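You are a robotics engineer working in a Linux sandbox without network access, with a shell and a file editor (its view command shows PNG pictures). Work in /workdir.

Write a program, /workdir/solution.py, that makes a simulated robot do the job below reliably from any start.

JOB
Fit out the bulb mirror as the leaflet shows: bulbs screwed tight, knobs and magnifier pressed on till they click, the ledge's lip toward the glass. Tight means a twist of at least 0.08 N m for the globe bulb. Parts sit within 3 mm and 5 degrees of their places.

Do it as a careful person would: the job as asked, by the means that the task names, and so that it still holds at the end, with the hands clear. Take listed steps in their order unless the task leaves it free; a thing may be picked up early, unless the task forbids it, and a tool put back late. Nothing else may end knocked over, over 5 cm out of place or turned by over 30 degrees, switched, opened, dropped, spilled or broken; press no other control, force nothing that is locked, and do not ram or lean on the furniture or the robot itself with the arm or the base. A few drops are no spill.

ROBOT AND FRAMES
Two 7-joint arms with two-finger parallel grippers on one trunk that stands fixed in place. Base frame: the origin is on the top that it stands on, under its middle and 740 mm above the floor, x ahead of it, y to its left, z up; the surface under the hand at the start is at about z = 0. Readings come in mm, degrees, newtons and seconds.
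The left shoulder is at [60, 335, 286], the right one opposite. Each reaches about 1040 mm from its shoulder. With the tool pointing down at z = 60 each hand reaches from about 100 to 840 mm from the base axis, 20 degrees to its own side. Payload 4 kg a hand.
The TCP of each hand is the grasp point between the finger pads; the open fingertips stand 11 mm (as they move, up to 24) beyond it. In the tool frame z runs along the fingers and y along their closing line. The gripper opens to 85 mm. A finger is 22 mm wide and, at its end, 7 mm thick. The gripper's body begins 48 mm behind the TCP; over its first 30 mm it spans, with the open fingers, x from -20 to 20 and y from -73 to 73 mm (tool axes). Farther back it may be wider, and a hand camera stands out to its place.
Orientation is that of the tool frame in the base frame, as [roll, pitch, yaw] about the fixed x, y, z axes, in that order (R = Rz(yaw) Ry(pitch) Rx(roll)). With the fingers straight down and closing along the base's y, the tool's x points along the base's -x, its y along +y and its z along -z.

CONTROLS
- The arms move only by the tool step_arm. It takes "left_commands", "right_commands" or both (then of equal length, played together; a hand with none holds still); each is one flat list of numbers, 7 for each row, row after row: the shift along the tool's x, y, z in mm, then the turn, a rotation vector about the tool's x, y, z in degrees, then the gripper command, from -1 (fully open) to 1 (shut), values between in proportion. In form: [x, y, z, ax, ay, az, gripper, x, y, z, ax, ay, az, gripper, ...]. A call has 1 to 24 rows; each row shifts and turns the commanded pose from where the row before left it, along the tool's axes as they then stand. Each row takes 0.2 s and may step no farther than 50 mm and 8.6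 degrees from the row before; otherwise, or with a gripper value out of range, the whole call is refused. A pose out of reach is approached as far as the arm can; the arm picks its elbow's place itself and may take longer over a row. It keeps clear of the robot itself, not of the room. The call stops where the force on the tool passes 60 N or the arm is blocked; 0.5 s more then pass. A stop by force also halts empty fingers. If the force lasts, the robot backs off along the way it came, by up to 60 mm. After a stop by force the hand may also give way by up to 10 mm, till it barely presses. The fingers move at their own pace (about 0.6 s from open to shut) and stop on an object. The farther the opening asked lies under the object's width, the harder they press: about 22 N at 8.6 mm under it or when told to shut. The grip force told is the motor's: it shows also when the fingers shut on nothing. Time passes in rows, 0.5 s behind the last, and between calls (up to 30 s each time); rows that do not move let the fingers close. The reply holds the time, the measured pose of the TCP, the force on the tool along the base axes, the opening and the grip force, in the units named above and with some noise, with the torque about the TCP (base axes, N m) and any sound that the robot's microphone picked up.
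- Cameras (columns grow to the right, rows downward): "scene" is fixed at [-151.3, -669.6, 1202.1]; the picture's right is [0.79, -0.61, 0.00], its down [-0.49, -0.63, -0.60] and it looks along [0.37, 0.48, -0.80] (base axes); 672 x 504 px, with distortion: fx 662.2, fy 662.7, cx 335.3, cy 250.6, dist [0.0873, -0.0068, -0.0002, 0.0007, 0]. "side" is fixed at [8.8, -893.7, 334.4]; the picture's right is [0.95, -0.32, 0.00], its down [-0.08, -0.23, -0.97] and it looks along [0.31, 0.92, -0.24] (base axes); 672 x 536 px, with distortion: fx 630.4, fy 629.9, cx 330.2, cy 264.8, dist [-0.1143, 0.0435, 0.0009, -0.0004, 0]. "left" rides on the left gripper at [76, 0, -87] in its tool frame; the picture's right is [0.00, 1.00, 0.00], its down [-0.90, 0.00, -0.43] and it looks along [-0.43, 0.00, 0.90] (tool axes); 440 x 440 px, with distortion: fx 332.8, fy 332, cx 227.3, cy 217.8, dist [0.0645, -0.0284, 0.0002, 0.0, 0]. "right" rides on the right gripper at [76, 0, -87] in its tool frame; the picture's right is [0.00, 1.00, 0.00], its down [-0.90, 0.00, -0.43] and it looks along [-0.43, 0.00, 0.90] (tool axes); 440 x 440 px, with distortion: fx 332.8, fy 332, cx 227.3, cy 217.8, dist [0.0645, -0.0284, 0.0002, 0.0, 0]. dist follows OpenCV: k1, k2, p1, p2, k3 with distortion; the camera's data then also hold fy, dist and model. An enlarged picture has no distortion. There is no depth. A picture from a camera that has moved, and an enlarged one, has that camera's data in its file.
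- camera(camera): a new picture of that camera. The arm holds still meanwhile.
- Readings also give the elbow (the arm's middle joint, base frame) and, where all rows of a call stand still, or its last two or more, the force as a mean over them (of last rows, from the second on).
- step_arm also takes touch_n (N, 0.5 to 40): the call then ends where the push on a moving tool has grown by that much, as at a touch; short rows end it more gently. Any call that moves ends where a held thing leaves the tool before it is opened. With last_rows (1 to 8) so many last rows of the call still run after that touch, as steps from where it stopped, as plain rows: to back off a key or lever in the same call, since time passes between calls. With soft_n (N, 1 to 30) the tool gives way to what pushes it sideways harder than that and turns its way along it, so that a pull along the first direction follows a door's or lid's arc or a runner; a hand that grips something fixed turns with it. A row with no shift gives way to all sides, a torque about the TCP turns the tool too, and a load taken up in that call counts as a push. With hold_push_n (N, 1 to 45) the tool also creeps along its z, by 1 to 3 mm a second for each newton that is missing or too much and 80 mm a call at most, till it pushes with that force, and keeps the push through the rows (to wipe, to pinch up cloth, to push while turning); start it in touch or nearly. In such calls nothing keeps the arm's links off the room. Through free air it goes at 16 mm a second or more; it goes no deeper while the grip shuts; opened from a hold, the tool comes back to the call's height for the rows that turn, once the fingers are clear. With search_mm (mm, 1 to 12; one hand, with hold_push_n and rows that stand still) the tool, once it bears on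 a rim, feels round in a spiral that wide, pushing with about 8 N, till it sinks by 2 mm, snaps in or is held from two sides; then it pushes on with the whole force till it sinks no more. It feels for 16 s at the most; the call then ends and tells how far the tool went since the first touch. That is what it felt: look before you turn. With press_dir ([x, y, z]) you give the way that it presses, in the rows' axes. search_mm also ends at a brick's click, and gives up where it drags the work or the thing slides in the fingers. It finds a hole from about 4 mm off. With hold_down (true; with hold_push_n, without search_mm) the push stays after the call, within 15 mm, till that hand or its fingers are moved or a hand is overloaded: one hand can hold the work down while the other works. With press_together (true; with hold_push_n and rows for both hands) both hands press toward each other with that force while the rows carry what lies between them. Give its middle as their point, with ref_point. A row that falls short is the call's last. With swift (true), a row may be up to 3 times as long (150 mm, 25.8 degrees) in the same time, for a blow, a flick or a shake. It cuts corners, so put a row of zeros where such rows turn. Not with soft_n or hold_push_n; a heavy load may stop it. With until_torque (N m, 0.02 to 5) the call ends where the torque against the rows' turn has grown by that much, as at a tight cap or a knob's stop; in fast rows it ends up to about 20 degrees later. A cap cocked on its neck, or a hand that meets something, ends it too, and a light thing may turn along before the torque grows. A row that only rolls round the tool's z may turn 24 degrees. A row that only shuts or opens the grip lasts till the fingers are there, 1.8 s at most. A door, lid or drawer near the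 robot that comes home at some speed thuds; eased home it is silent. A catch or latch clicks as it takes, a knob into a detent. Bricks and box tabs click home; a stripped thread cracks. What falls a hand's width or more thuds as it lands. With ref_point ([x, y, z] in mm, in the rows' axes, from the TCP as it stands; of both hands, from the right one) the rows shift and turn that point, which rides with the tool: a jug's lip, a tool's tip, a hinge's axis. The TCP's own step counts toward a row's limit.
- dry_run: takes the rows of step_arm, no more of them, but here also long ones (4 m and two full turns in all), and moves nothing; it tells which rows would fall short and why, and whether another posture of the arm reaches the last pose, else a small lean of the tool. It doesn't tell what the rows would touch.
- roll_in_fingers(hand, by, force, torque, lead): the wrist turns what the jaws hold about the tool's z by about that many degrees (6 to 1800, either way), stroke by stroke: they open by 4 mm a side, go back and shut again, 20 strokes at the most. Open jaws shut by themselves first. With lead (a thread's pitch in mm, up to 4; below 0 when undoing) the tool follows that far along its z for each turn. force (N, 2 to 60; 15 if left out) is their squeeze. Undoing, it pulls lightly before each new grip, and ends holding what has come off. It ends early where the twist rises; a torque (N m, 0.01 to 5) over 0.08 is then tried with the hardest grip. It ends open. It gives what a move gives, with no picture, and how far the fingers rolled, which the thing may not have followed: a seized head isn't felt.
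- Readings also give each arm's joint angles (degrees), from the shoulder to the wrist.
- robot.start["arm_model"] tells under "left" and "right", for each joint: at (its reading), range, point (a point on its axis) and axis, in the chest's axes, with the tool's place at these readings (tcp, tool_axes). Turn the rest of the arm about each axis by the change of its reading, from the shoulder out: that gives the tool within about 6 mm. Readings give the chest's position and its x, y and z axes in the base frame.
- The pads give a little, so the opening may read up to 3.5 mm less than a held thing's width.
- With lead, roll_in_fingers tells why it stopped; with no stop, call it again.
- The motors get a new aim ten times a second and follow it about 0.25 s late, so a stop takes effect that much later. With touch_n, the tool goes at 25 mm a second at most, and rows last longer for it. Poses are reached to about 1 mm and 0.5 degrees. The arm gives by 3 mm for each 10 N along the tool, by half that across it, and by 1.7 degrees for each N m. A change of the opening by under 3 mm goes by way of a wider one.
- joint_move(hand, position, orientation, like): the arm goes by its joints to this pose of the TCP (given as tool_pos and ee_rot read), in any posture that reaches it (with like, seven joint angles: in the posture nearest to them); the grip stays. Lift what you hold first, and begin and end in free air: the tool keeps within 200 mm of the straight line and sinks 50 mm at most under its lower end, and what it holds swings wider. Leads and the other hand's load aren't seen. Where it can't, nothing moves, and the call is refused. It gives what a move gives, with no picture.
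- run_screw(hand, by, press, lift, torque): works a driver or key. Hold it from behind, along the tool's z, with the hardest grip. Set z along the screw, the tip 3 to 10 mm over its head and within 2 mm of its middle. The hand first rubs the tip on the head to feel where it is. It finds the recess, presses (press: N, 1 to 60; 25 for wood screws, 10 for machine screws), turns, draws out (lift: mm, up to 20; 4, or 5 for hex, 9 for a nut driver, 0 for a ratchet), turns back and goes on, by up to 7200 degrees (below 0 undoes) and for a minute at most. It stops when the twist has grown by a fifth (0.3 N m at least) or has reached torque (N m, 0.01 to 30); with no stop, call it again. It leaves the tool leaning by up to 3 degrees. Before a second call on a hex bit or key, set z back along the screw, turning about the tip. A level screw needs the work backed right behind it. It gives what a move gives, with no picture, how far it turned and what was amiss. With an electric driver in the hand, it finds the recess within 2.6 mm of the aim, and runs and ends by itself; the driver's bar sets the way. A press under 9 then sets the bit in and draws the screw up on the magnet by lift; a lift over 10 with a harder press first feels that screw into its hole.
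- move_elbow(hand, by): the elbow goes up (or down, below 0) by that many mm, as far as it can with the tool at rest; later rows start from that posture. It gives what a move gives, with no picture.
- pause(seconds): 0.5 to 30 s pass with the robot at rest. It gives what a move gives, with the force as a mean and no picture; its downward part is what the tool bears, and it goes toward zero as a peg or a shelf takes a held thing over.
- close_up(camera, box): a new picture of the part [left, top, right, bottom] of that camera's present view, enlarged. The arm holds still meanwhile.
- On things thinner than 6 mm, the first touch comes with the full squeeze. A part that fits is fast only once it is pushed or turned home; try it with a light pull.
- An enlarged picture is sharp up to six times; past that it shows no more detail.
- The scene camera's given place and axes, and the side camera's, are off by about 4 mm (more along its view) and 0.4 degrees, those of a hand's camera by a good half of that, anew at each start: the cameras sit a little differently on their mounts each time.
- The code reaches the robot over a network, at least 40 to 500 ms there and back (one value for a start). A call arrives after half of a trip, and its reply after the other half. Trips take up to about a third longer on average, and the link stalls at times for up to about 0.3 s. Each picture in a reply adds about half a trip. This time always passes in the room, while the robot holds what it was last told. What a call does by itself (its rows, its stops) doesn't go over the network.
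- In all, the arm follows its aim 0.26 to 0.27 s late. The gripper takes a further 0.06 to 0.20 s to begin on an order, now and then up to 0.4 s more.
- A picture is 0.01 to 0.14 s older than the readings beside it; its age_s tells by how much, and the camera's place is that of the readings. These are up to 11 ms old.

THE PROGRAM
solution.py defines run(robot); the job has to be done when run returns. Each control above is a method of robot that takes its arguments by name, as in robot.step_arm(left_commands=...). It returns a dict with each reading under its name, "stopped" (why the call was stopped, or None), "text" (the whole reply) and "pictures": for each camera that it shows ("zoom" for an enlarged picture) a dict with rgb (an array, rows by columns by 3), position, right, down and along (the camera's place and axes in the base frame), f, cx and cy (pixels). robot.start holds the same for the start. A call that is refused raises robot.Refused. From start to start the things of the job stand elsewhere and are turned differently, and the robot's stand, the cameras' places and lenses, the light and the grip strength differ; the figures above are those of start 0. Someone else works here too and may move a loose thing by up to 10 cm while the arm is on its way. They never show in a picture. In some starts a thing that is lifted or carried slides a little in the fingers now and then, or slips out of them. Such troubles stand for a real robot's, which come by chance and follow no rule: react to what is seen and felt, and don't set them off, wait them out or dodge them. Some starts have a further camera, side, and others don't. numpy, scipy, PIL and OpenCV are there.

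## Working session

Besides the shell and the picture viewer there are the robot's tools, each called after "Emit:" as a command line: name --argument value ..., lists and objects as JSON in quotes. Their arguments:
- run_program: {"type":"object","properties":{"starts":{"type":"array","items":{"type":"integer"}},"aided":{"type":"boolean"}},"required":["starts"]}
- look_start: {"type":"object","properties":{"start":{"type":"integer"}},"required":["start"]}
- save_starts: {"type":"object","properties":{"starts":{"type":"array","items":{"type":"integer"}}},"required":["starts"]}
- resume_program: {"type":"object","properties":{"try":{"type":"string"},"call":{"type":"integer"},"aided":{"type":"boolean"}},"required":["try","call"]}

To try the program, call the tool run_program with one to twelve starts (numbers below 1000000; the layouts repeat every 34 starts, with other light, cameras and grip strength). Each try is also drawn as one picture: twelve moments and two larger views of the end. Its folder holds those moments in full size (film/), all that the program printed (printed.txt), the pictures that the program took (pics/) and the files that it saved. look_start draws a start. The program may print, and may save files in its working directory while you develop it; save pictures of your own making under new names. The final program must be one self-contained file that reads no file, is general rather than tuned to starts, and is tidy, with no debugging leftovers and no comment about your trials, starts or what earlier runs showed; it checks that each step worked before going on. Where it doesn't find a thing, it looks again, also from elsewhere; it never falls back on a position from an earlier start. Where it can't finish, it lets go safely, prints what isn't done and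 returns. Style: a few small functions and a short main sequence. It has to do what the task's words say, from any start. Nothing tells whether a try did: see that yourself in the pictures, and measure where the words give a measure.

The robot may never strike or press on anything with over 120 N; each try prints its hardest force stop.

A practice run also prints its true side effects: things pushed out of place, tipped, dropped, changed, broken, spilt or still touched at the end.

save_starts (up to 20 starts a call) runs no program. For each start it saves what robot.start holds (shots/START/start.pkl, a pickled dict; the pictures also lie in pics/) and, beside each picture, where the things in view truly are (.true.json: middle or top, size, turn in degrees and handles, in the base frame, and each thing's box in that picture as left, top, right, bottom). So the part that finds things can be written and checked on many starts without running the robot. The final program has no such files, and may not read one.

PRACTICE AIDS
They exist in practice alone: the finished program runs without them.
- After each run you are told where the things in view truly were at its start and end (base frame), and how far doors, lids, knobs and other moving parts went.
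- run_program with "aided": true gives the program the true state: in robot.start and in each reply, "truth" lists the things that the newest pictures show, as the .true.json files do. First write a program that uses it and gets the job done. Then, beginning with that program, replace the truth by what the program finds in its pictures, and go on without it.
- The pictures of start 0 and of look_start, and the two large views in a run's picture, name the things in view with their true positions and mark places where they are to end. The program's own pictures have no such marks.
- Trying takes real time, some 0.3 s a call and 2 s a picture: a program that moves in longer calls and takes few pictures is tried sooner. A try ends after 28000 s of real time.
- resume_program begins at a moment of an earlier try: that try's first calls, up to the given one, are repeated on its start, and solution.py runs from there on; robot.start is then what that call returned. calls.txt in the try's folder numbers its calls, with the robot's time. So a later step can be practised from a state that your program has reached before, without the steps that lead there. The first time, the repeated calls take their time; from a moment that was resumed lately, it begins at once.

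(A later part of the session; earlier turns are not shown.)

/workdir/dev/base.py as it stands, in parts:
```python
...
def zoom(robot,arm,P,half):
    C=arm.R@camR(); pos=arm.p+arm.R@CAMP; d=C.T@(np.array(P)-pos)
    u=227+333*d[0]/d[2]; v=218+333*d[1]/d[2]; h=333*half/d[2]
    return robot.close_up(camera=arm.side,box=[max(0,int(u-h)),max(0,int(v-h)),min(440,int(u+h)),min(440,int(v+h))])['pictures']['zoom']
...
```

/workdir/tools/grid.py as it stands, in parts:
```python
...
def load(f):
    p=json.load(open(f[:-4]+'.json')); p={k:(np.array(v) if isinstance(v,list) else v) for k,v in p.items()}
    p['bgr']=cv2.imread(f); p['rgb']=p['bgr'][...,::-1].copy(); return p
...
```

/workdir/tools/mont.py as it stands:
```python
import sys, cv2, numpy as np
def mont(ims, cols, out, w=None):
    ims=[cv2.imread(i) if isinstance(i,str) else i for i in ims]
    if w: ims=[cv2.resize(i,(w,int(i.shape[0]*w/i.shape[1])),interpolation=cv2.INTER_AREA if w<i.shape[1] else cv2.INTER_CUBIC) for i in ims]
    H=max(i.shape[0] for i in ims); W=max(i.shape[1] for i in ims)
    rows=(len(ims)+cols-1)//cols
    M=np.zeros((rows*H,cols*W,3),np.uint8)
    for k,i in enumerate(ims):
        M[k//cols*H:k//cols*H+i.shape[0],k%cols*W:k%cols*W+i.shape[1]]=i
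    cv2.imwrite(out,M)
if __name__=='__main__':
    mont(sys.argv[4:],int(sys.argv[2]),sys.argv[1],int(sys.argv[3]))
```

```bash
cd /workdir && ls runs/009_start4/pics | head -40; for f in runs/009_start4/pics/*zoom.json; do echo $f; python3 -c "
import json,sys
d=json.load(open('$f')); print({k:v for k,v in d.items()})"; done | head -24; python3 -c "
from PIL import Image; import glob
print([Image.open(f).size for f in sorted(glob.glob('runs/009_start4/pics/*zoom.png'))])"; cat runs/007_start4/printed.txt | cut -c1-420 | sed -n '28,75p'
```

```text
000_left.json
000_left.png
000_right.json
000_right.png
000_scene.json
000_scene.png
000_side.json
000_side.png
004_zoom.json
004_zoom.png
006_zoom.json
006_zoom.png
009_zoom.json
009_zoom.png
020_zoom.json
020_zoom.png
021_zoom.json
021_zoom.png
024_zoom.json
024_zoom.png
037_zoom.json
037_zoom.png
038_zoom.json
038_zoom.png
041_zoom.json
041_zoom.png
060_zoom.json
060_zoom.png
061_zoom.json
061_zoom.png
064_zoom.json
064_zoom.png
076_left.json
076_left.png
083_left.json
083_left.png
090_left.json
090_left.png
101_left.json
101_left.png
runs/009_start4/pics/004_zoom.json
{'position': [230.8, -33.9, 485.4], 'right': [-0.1695, -0.9856, -0.0001], 'down': [-0.8909, 0.1532, 0.4276], 'along': [-0.4214, 0.0725, -0.904], 'f': 339.4, 'cx': 226.8, 'cy': 217.9, 'age_s': 0.087}
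runs/009_start4/pics/006_zoom.json
{'position': [218.0, -249.4, 359.6], 'right': [-0.7064, -0.7023, -0.0878], 'down': [-0.5099, 0.4188, 0.7513], 'along': [-0.4909, 0.5755, -0.654], 'f': 339.4, 'cx': 226.8, 'cy': 217.9, 'age_s': 0.094}
runs/009_start4/pics/009_zoom.json
{'position': [473.9, -3.2, 192.3], 'right': [0.002, -1.0, -0.0014], 'down': [-0.2535, -0.0018, 0.9673], 'along': [-0.9673, -0.0016, -0.2535], 'f': 339.4, 'cx': 226.8, 'cy': 217.9, 'age_s': 0.094}
runs/009_start4/pics/020_zoom.json
{'position': [270.2, -200.7, 336.1], 'right': [-0.0039, 1.0, 0.0015], 'down': [0.9022, 0.0029, 0.4313], 'along': [0.4313, 0.003, -0.9023], 'f': 437.0, 'cx': 216.5, 'cy': 147.7, 'age_s': 0.072}
runs/009_start4/pics/021_zoom.json
{'position': [349.6, 148.4, 229.0], 'right': [1.0, 0.0026, 0.0027], 'down': [-0.0027, -0.0018, 1.0], 'along': [0.0026, -1.0, -0.0018], 'f': 2214.6, 'cx': 222.1, 'cy': 211.8, 'age_s': 0.09}
runs/009_start4/pics/024_zoom.json
{'position': [349.6, 148.3, 229.0], 'right': [1.0, 0.0027, 0.0027], 'down': [-0.0027, -0.0019, 1.0], 'along': [0.0027, -1.0, -0.0019], 'f': 2087.3, 'cx': 221.7, 'cy': 149.6, 'age_s': 0.077}
runs/009_start4/pics/037_zoom.json
{'position': [274.7, -199.4, 337.8], 'right': [-0.0061, 1.0, 0.0007], 'down': [0.9026, 0.0052, 0.4305], 'along': [0.4305, 0.0032, -0.9026], 'f': 437.0, 'cx': 216.5, 'cy': 147.7, 'age_s': 0.086}
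runs/009_start4/pics/038_zoom.json
{'position': [349.6, 148.4, 228.9], 'right': [1.0, 0.0026, 0.0025], 'down': [-0.0025, -0.0019, 1.0], 'along': [0.0026, -1.0, -0.0019], 'f': 2182.6, 'cx': 222.1, 'cy': 215.1, 'age_s': 0.081}
runs/009_start4/pics/041_zoom.json
{'position': [349.6, 148.3, 229.0], 'right': [1.0, 0.0027, 0.0027], 'down': [-0.0027, -0.0018, 1.0], 'along': [0.0027, -1.0, -0.0018], 'f': 2087.3, 'cx': 221.7, 'cy': 149.6, 'age_s': 0.067}
runs/009_start4/pics/060_zoom.json
{'position': [349.7, -149.6, 225.2], 'right': [-1.0, 0.0012, 0.0004], 'down': [0.0004, 0.0009, 1.0], 'along': [0.0012, 1.0, -0.0009], 'f': 1463.3, 'cx': 216.9, 'cy': 219.0, 'age_s': 0.089}
runs/009_start4/pics/061_zoom.json
{'position': [423.1, 147.8, 337.2], 'right': [0.0018, -1.0, -0.0015], 'down': [-0.9029, -0.0023, 0.4297], 'along': [-0.4297, 0.0006, -0.9029], 'f': 437.6, 'cx': 216.5, 'cy': 147.3, 'age_s': 0.074}
runs/009_start4/pics/064_zoom.json
{'position': [350.0, -149.8, 225.4], 'right': [-1.0, 0.0018, -0.0001], 'down': [-0.0001, 0.0016, 1.0], 'along': [0.0018, 1.0, -0.0016], 'f': 1463.3, 'cx': 221.3, 'cy': 219.0, 'age_s': 0.086}
[(440, 440), (440, 440), (440, 440), (440, 440), (440, 440), (440, 440), (440, 440), (440, 440), (440, 440), (440, 440), (440, 440), (440, 440)]
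[35.9] right grip p=[240.8,-392.5,26.3] r=[-179.8,-18.2,163.1] F=[-0.3,0.2,-0.4] T=[-0.01,-0.02,0.0] w=70.0 gf=32.9 
[37.3] right go p=[241.2,-393.4,178.2] r=[-179.9,-18.2,163.1] F=[0.8,-0.3,-0.6] T=[0.0,0.0,0.01] w=70.0 gf=33.6 
   TRUTH phone ledge [225.0, -388.0, 164.0] 73.0 90 [158.0, 171.0]
[40.1] right go p=[399.9,-198.5,220.4] r=[-179.9,-18.2,163.1] F=[0.0,-0.1,-0.3] T=[-0.02,0.0,0.01] w=70.0 gf=33.6 
[43.7] right go p=[398.9,-2.5,221.9] r=[-179.9,35.9,-89.9] F=[-0.1,-1.1,-0.6] T=[0.04,-0.01,0.02] w=70.0 gf=33.8 
[46.3] left go p=[398.1,72.7,303.3] r=[-144.3,0.0,-179.9] F=[0.5,-0.1,0.1] T=[0.0,-0.04,0.04] w=34.3 gf=0.1 
[47.5] left go p=[398.8,30.6,246.2] r=[-144.0,-0.4,180.0] F=[0.3,0.3,0.1] T=[0.04,-0.02,-0.02] w=34.3 gf=0.0 
[49.3] left go p=[399.1,13.9,222.3] r=[-144.0,-0.3,-179.9] F=[1.0,0.0,-0.2] T=[0.0,-0.01,-0.02] w=34.3 gf=0.1 
[50.9] left grip p=[399.3,14.3,222.3] r=[-144.2,-0.3,-179.9] F=[0.6,1.3,-0.7] T=[0.14,-0.03,-0.01] w=13.2 gf=34.1 
[50.9] right  p=[398.6,-2.6,222.1] r=[-180.0,35.6,-90.0] F=[-0.1,-1.1,0.4] T=[-0.1,0.0,0.05] w=70.0 gf=32.8 
[52.0] right grip p=[398.5,-2.3,222.3] r=[-180.0,35.6,-90.0] F=[0.2,-0.6,0.1] T=[-0.06,0.01,0.02] w=85.3 gf=0.1 
[53.0] right go p=[396.5,-49.1,285.9] r=[-180.0,35.8,-90.0] F=[0.5,0.1,-0.3] T=[-0.01,0.02,0.01] w=85.3 gf=0.2 
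[56.8] right go p=[349.7,-398.7,300.6] r=[179.8,0.0,-179.9] F=[0.0,0.6,0.2] T=[-0.04,-0.02,0.02] w=85.3 gf=0.0 
   TRUTH phone ledge [399.0, -2.0, 201.0] -180.0 38 [178.0, 223.0]
[[ 0. -1. -0.]
 [-1. -0. -0.]
 [ 0.  0. -1.]] [-0.23 -0.12 27.56]
[59.9] left go p=[256.8,-97.5,147.9] r=[180.0,0.0,-89.8] F=[0.7,-0.3,0.2] T=[0.01,-0.01,0.01] w=13.2 gf=33.7 
[60.9] left go p=[257.8,-95.5,93.7] r=[179.9,-0.1,-89.9] F=[-0.4,0.2,0.1] T=[-0.03,0.03,0.03] w=13.2 gf=33.6 
   TRUTH phone ledge [258.0, -96.0, 66.0] -90.0 2 [43.0, 90.0]
[62.4] left go p=[256.7,-96.8,90.3] r=[179.9,-0.1,-89.9] F=[-0.3,-0.3,0.8] T=[0.02,0.0,-0.01] w=13.2 gf=33.6 ['stopped in row 4 (left hand): the force on the tool changed by as much as was asked; the commanded pose now li']
   TRUTH phone ledge [257.0, -97.0, 63.0] -90.0 2 [40.0, 87.0]
[65.1] left push p=[256.8,-97.3,89.8] r=[-180.0,-0.6,-89.9] F=[0.0,2.7,9.9] T=[-0.17,0.09,0.01] w=13.2 gf=33.4 
[67.7] left push p=[257.1,-93.3,79.9] r=[179.9,-0.4,-89.9] F=[-1.3,10.3,15.8] T=[-0.19,0.1,-0.04] w=13.2 gf=34.3 
   TRUTH phone ledge [258.0, -98.0, 56.0] -90.0 14 [25.0, 87.0]
[69.3] left grip p=[257.0,-93.1,79.7] r=[179.9,-0.4,-89.9] F=[-0.4,0.4,-0.8] T=[0.04,0.01,0.03] w=33.5 gf=0.1 
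[70.3] left go p=[256.3,-97.0,152.8] r=[180.0,-0.2,-89.8] F=[0.0,-0.1,0.6] T=[0.02,-0.06,-0.02] w=33.5 gf=0.0 
   TRUTH phone ledge [259.0, -97.0, 55.0] -90.0 15 [24.0, 86.0]
real 79.1232442855835
[73.4] left go p=[449.2,29.2,177.7] r=[-180.0,-0.1,179.8] F=[0.6,-0.9,0.6] T=[0.02,0.02,0.0] w=33.5 gf=0.0 
[75.4] left go p=[334.4,319.8,161.3] r=[-179.8,0.0,179.9] F=[-0.2,-0.3,-0.7] T=[-0.01,0.02,0.02] w=63.7 gf=0.0 
[76.7] left go p=[333.4,320.2,64.2] r=[180.0,-0.2,179.9] F=[-0.2,0.5,-0.2] T=[0.0,-0.01,-0.02] w=63.7 gf=0.1 
[78.5] left grip p=[333.6,320.2,64.5] r=[180.0,-0.2,179.8] F=[-0.7,-0.1,0.2] T=[0.0,-0.02,-0.02] w=39.2 gf=33.8 
[79.7] left go p=[333.4,320.1,158.1] r=[179.9,-0.1,179.9] F=[0.4,0.1,0.5] T=[0.01,-0.01,0.0] w=39.2 gf=33.8 
[81.8] left go p=[449.2,30.2,159.8] r=[-179.9,0.1,179.9] F=[1.0,0.0,-0.1] T=[0.01,-0.04,-0.02] w=39.2 gf=34.1 
[82.8] left go p=[447.9,30.0,110.3] r=[-180.0,0.1,179.9] F=[-1.1,0.3,0.6] T=[-0.03,0.0,0.01] w=39.2 gf=33.9 
[85.1] left go p=[448.9,30.2,90.9] r=[-179.7,0.1,179.9] F=[-0.4,-0.2,0.7] T=[-0.17,-0.03,-0.01] w=39.2 gf=33.7 ['stopped in row 8 (left hand): the force on the tool changed by as much as was asked; the commanded pose now li']
[146.1] left roll_in_fingers p=[448.0,29.8,86.0] r=[179.9,0.4,119.9] F=[0.2,-0.2,0.0] T=[0.02,0.01,0.0] w=57.4 gf=0.0 ['fingers rolled: 780.0','strokes: 5']
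   TRUTH globe bulb [448.0, 30.0, 62.0] -153.0 0 [27.0, 97.0]
real 144.96388816833496
[147.9] left grip p=[448.0,29.8,86.2] r=[179.9,0.4,119.9] F=[-0.6,-0.1,0.4] T=[-0.03,-0.01,-0.05] w=39.2 gf=33.4 
[150.0] left tw p=[447.9,29.8,86.1] r=[179.9,0.4,117.1] F=[-0.6,0.2,0.6] T=[-0.03,0.0,-0.02] w=39.2 gf=33.9 
[151.9] left tw p=[447.8,29.8,86.1] r=[179.9,0.5,114.0] F=[1.4,-1.4,-0.3] T=[-0.02,0.01,0.01] w=39.2 gf=33.2 
[153.9] left tw p=[447.8,29.8,86.1] r=[179.8,0.5,111.2] F=[2.2,-2.0,-1.9] T=[0.04,0.03,0.02] w=39.2 gf=34.0 
[155.9] left tw p=[447.9,29.9,86.1] r=[179.9,0.5,108.0] F=[-0.7,-2.5,-0.1] T=[0.0,-0.04,-0.01] w=39.2 gf=33.4 
   TRUTH globe bulb [448.0, 30.0, 62.0] -165.0 0 [26.0, 97.0]
[158.1] left tw p=[447.9,29.9,86.0] r=[179.9,0.5,104.9] F=[-0.5,-2.1,-0.4] T=[-0.02,-0.02,0.07] w=39.2 gf=33.0 
[160.1] left tw p=[447.8,29.8,86.0] r=[179.9,0.4,102.1] F=[-0.1,-0.2,0.3] T=[-0.01,0.04,-0.02] w=39.2 gf=34.5 
```

```bash
cd /workdir && cat runs/012_start14/log.txt | cut -c1-200; ls runs/011_start4; cat runs/011_start4/log.txt | cut -c1-200 | head -60
```

```text
[3.2] right go p=[349.2,-452.4,298.7] r=[179.7,0.2,180.0] F=[0.5,0.5,0.7] T=[-0.05,0.0,0.0] w=85.1 gf=0.1 
zero [0, 0, 0, 0, 0, 0] 1 [0. 0. 0.] [0. 0. 0.] [0.1, 23.7, -51.2, 108.3, 21.6, 58.3, -60.6]
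zero [0, 0, 0, 0, 0, 0] 1 [0. 0. 0.] [0. 0. 0.] [0.1, 23.7, -51.2, 108.3, 21.6, 58.3, -60.6]
zero [0, 0, 0, 0, 0, 0] 1 [0. 0. 0.] [0. 0. 0.] [0.1, 23.7, -51.2, 108.3, 21.6, 58.3, -60.6]
z [0, 0, 5, 0, 0, 0] 1 [-0.69 -0.7  -0.8 ] [ 0.1  0.1 -0. ] [0.7, 24.2, -50.8, 108.9, 22.0, 57.4, -61.2]
z [0, 0, 5, 0, 0, 0] 1 [ 0.12 -0.7  -0.8 ] [ 0.1  0.1 -0.1] [0.3, 25.2, -51.6, 109.3, 23.4, 56.9, -62.4]
z [0, 0, 5, 0, 0, 0] 1 [-0.07 -0.8  -0.8 ] [0. 0. 0.] [0.7, 25.5, -51.2, 109.9, 23.8, 56.0, -62.8]
z [0, 0, 5, 0, 0, 0] 1 [ 1.43 -1.7  -0.6 ] [ 0.1  0.1 -0. ] [1.3, 26.2, -50.6, 110.0, 24.4, 55.4, -63.3]
z [0, 0, 5, 0, 0, 0] 1 [ 1.44 -0.6   0.8 ] [ 0.1  0.1 -0. ] [1.3, 26.4, -50.3, 110.5, 24.7, 54.7, -63.4]
x [0.3, 0, 0, 0, 0, 0] 1 [ 1.04 -1.6   0.9 ] [ 0.1 -0.  -0. ] [1.5, 26.4, -50.3, 110.4, 24.7, 54.8, -63.6]
x [0.3, 0, 0, 0, 0, 0] 1 [ 0.64 -1.5   0.8 ] [0. 0. 0.] [1.5, 26.5, -50.3, 110.4, 24.7, 54.7, -63.6]
x [0.3, 0, 0, 0, 0, 0] 1 [ 0.34 -1.5   0.8 ] [0. 0. 0.] [1.5, 26.4, -50.3, 110.4, 24.7, 54.7, -63.6]
x [0.3, 0, 0, 0, 0, 0] 1 [ 1.04 -1.5   0.8 ] [0. 0. 0.] [1.5, 26.6, -50.2, 110.2, 24.8, 54.8, -63.5]
x [-0.3, 0, 0, 0, 0, 0] 1 [ 1.34 -1.5   0.8 ] [0. 0. 0.] [1.5, 26.5, -50.2, 110.2, 24.8, 54.8, -63.5]
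x [-0.3, 0, 0, 0, 0, 0] 1 [ 1.64 -1.5   0.8 ] [0. 0. 0.] [1.5, 26.5, -50.2, 110.2, 24.8, 54.8, -63.5]
x [-0.3, 0, 0, 0, 0, 0] 1 [ 0.44 -1.4   0.6 ] [0. 0. 0.] [1.5, 26.4, -50.3, 110.5, 24.7, 54.7, -63.6]
x [-0.3, 0, 0, 0, 0, 0] 1 [-0.06 -1.2   0.7 ] [0. 0. 0.] [1.5, 26.3, -50.3, 110.6, 24.6, 54.6, -63.6]
ry [0, 0, 0, 0, 0.15, 0] 1 [ 0.04 -1.2   0.8 ] [-0.    0.15 -0.  ] [1.5, 26.3, -50.3, 110.6, 24.6, 54.6, -63.6]
ry [0, 0, 0, 0, 0.15, 0] 1 [-0.16 -1.2   0.6 ] [ 0.  -0.1  0. ] [1.6, 26.0, -50.2, 111.0, 24.9, 54.1, -63.9]
ry [0, 0, 0, 0, 0.15, 0] 1 [-0.06 -1.2   0.8 ] [ 0.   -0.05 -0.  ] [1.6, 25.9, -50.2, 111.0, 24.9, 54.1, -63.9]
ry [0, 0, 0, 0, 0.15, 0] 1 [-0.06 -1.2   0.7 ] [0.  0.2 0. ] [1.6, 26.0, -50.2, 111.0, 24.9, 54.1, -63.9]
ry [0, 0, 0, 0, -0.15, 0] 1 [ 0.84 -1.6  -0.4 ] [0.   0.05 0.  ] [1.7, 26.2, -50.1, 111.0, 25.0, 54.0, -64.0]
ry [0, 0, 0, 0, -0.15, 0] 1 [-0.26 -1.4  -0.4 ] [ 0.  -0.2 -0. ] [1.7, 26.0, -50.1, 111.1, 25.0, 53.9, -64.0]
ry [0, 0, 0, 0, -0.15, 0] 1 [-0.16 -1.4  -0.3 ] [ 0.   -0.35 -0.  ] [1.7, 26.0, -50.1, 111.1, 25.0, 53.9, -64.0]
ry [0, 0, 0, 0, -0.15, 0] 1 [ 0.44 -1.3   0.2 ] [-0.  0. -0.] [1.5, 26.4, -50.2, 110.6, 24.7, 54.5, -63.6]
z [0, 0, -2, 0, 0, 0] 10 [-1.49 -1.5   0.2 ] [-0.  0. -0.] [0.4, 24.3, -51.5, 108.9, 22.4, 57.5, -61.7]
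z [0, 0, 2, 0, 0, 0] 10 [ 0.34 -1.   -0.8 ] [ 0.1  0.1 -0. ] [1.9, 26.2, -49.6, 110.7, 24.4, 54.3, -63.3]
z [0, 0, -2, 0, 0, 0] 10 [ 1.21 -1.9   0.1 ] [ 0.  0. -0.] [0.7, 24.4, -50.8, 108.5, 22.2, 57.6, -61.2]
z [0, 0, 2, 0, 0, 0] 10 [-0.36 -1.4   0.2 ] [ 0.1  0.1 -0.1] [1.6, 26.3, -50.2, 110.6, 24.6, 54.6, -63.6]
z [0, 0, -40, 0, 0, 0] 3 [0.13 1.4  0.1 ] [-0.1 -0.1 -0.1] [-6.0, 17.0, -56.8, 97.0, 14.7, 73.9, -53.7]
z [0, 0, 40, 0, 0, 0] 3 [ 1.04 -0.3   1.6 ] [ 0.2  0.2 -0. ] [1.1, 26.5, -50.7, 110.3, 24.7, 55.1, -63.5]
z [0, 0, -40, 0, 0, 0] 3 [ 1.23  0.2  -0.1 ] [-0.1 -0.1  0. ] [-5.8, 17.4, -57.0, 96.8, 15.1, 74.0, -54.1]
z [0, 0, 40, 0, 0, 0] 3 [ 0.14  1.6  -0.8 ] [ 0.2  0.2 -0. ] [1.0, 26.4, -50.5, 110.9, 24.8, 54.5, -63.4]
zt [0, 0, -2, 0, 0, 0] 3 [ 1.13  0.5  -0.  ] [-0.  0. -0.] [0.7, 25.8, -50.9, 110.2, 24.1, 55.4, -62.8]
zt [0, 0, 2, 0, 0, 0] 3 [ 0.64 -0.6  -1.1 ] [ 0.1  0.1 -0. ] [1.5, 26.5, -50.2, 110.7, 24.8, 54.4, -63.6]
zt [0, 0, -2, 0, 0, 0] 3 [-0.07 -1.4   1.3 ] [-0.  0. -0.] [1.0, 25.7, -50.8, 110.0, 23.9, 55.6, -62.9]
zt [0, 0, 2, 0, 0, 0] 3 [-0.66 -1.    0.7 ] [ 0.1  0.1 -0. ] [1.6, 26.2, -50.2, 110.7, 24.5, 54.6, -63.5]
zero [0, 0, 0, 0, 0, 0] 5 [-0.56 -1.    0.9 ] [-0.  0. -0.] [1.5, 26.2, -50.2, 110.7, 24.5, 54.6, -63.5]
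zero [0, 0, 0, 0, 0, 0] 5 [-0.56 -1.    0.9 ] [-0.  0. -0.] [1.5, 26.2, -50.2, 110.7, 24.5, 54.6, -63.5]
zero [0, 0, 0, 0, 0, 0] 5 [-0.56 -1.    0.9 ] [-0.  0. -0.] [1.5, 26.2, -50.2, 110.7, 24.5, 54.6, -63.5]
calls.txt
film
film.png
log.txt
pics
printed.txt
solution.py
[2.0] right go p=[348.9,-451.1,299.5] r=[179.8,0.2,-180.0] F=[0.7,-0.2,-0.3] T=[-0.04,-0.02,0.01] w=85.0 gf=0.0 
[321, 357] [-0.3  0.  -1.3] [ 0.   0.1 -0.4] [-6.2, -2.0, 0.0, 120.1, 0.0, 62.0, 6.6]
 fast 45 130 [1.3 1.7 1.5] [ 0.1  0.1 -0. ] | [1.6 1.3 2. ] [-6.2, 11.3, 0.1, 133.5, 0.1, 35.1, 6.3]
 fast 45 250 [ 0.3 -0.6 -1.2] [ 0.1 -0.3  0. ] | [ 0.3 -0.3 -1.2] [-5.9, -2.1, 0.1, 120.2, 0.1, 61.8, 6.0]
 fast 15 130 [-1.5 -1.5  0.7] [0.1 0.  0.1] | [-1.2 -1.5  0.6] [-5.8, 11.2, 0.1, 134.2, 0.1, 34.6, 5.7]
 fast 15 250 [-0.1  1.7 -0.7] [ 0.1 -0.2  0.1] | [ 0.1  1.7 -1. ] [-6.0, -2.1, 0.4, 120.1, 0.1, 61.9, 6.3]
 stage 180 [ 1.  -0.7  1.4] [-0.4  0.2  0.1]
 stage 150 [ 0.9 -0.2 -1. ] [-0.   0.1  0. ]
 stage 140 [-0.2 -0.4  0.6] [ 0.1  0.1 -0. ]
 stage 135 [-0.7  0.4  0.7] [ 0.1  0.1 -0. ]
 stage 130 [ 0.5  0.1 -0.6] [-0.2 -0.3 -0. ]
 stage 125 [0.1 0.  0.1] [ 0.   0.1 -0.5]
 stage 120 [ 0.  -0.8  0.4] [0.1 0.  0.3]
 stage 120 [-0.5  1.1 -1. ] [ 0.1 -0.1 -0.2]
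 stage 120 [0.3 0.1 0.2] [0.1 0.  0.3]
 stage 120 [ 0.  -0.8  0.5] [ 0.1 -0.1 -0.2]
 dx 1 [-0.1  0.3 -0.1] [-0.2 -0.   0.2]
 dx 2 [-0.3 -0.4  0.5] [-0.1 -0.   0.1]
 dx 3 [-1.   0.7 -0.6] [-0.1  0.1  0.1]
 dx 2 [ 0.7 -0.5 -0.1] [ 0.1 -0.1 -0.4]
 dx 1 [-0.4 -0.5 -0.1] [ 0.2 -0.1  0.1]
 dx 0 [-0.2  0.4  0. ] [-0.2  0.2  0.1]
 dx -1 [ 0.3 -0.3 -0.1] [-0.2  0.2  0.1]
[400, 0] [-1.1  0.8  0.1] [ 0.1 -0.  -0.1] [37.3, 25.5, -10.2, 84.8, 4.8, 70.2, -48.1]
 fast 45 130 [-0.3  0.2 -1.2] [ 0.1 -0.  -0.1] | [-0.5  0.4 -1.3] [38.1, 33.7, -8.9, 96.0, 6.5, 50.7, -49.5]
 fast 45 250 [ 0.3 -2.2  1.8] [-0.1 -0.1 -0.1] | [ 0.3 -2.2  1.8] [37.8, 25.7, -9.7, 84.1, 4.5, 70.5, -48.0]
 fast 15 130 [ 1.   0.3 -0.6] [ 0.1 -0.  -0.1] | [ 1.   0.3 -0.1] [38.3, 33.7, -8.5, 95.7, 6.1, 51.0, -49.2]
 fast 15 250 [-0.9  0.  -0.6] [-0.1 -0.1 -0.1] | [-0.6  0.2 -1.2] [37.9, 25.5, -9.3, 84.9, 4.3, 69.9, -47.7]
 stage 180 [-0.5 -0.7  0.3] [0.1 0.  0.4]
 stage 150 [ 1.1  0.9 -1.6] [ 0.1 -0.  -0.1]
 stage 140 [-1.  -0.3  0.1] [ 0.1 -0.  -0.1]
 stage 135 [0.2 0.6 0.7] [-0.   0.  -0.1]
 stage 130 [-0.5 -0.3  0.1] [ 0.1 -0.  -0.1]
 stage 125 [ 0.   0.6 -0.2] [-0.4  0.3  0.4]
 stage 120 [ 0.5 -0.3  0.1] [ 0.1 -0.  -0.1]
 stage 120 [-0.9  0.3 -0.4] [ 0.1 -0.  -0.1]
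 stage 120 [ 0.6 -0.4  1.2] [-0.   0.  -0.1]
 stage 120 [ 0.  -0.5  0. ] [ 0.1 -0.  -0.1]
 dx 1 [-0.3  0.4 -0.2] [-0.2 -0.4  0.4]
 dx 2 [ 0.1 -0.5  0.3] [ 0.1 -0.  -0.1]
 dx 3 [ 0.5 -0.2  0. ] [ 0.1 -0.  -0.1]
 dx 2 [ 0.2  0.4 -0.3] [ 0.1 -0.  -0.1]
 dx 1 [-0.3  0.4 -0.5] [-0.3  0.3 -0.1]
 dx 0 [-0.3  0.   0.6] [0.1 0.  0.4]
 dx -1 [-0.1  0.6 -0.6] [ 0.1  0.1 -0.1]
```

```bash
cd /workdir
python3 tools/mont.py v/a.png 5 300 runs/009_start4/pics/0{20,21,24,37,38,41,60,61,64}_zoom.png runs/007_start4/pics/057_left.png
```

```text
(no output)
```

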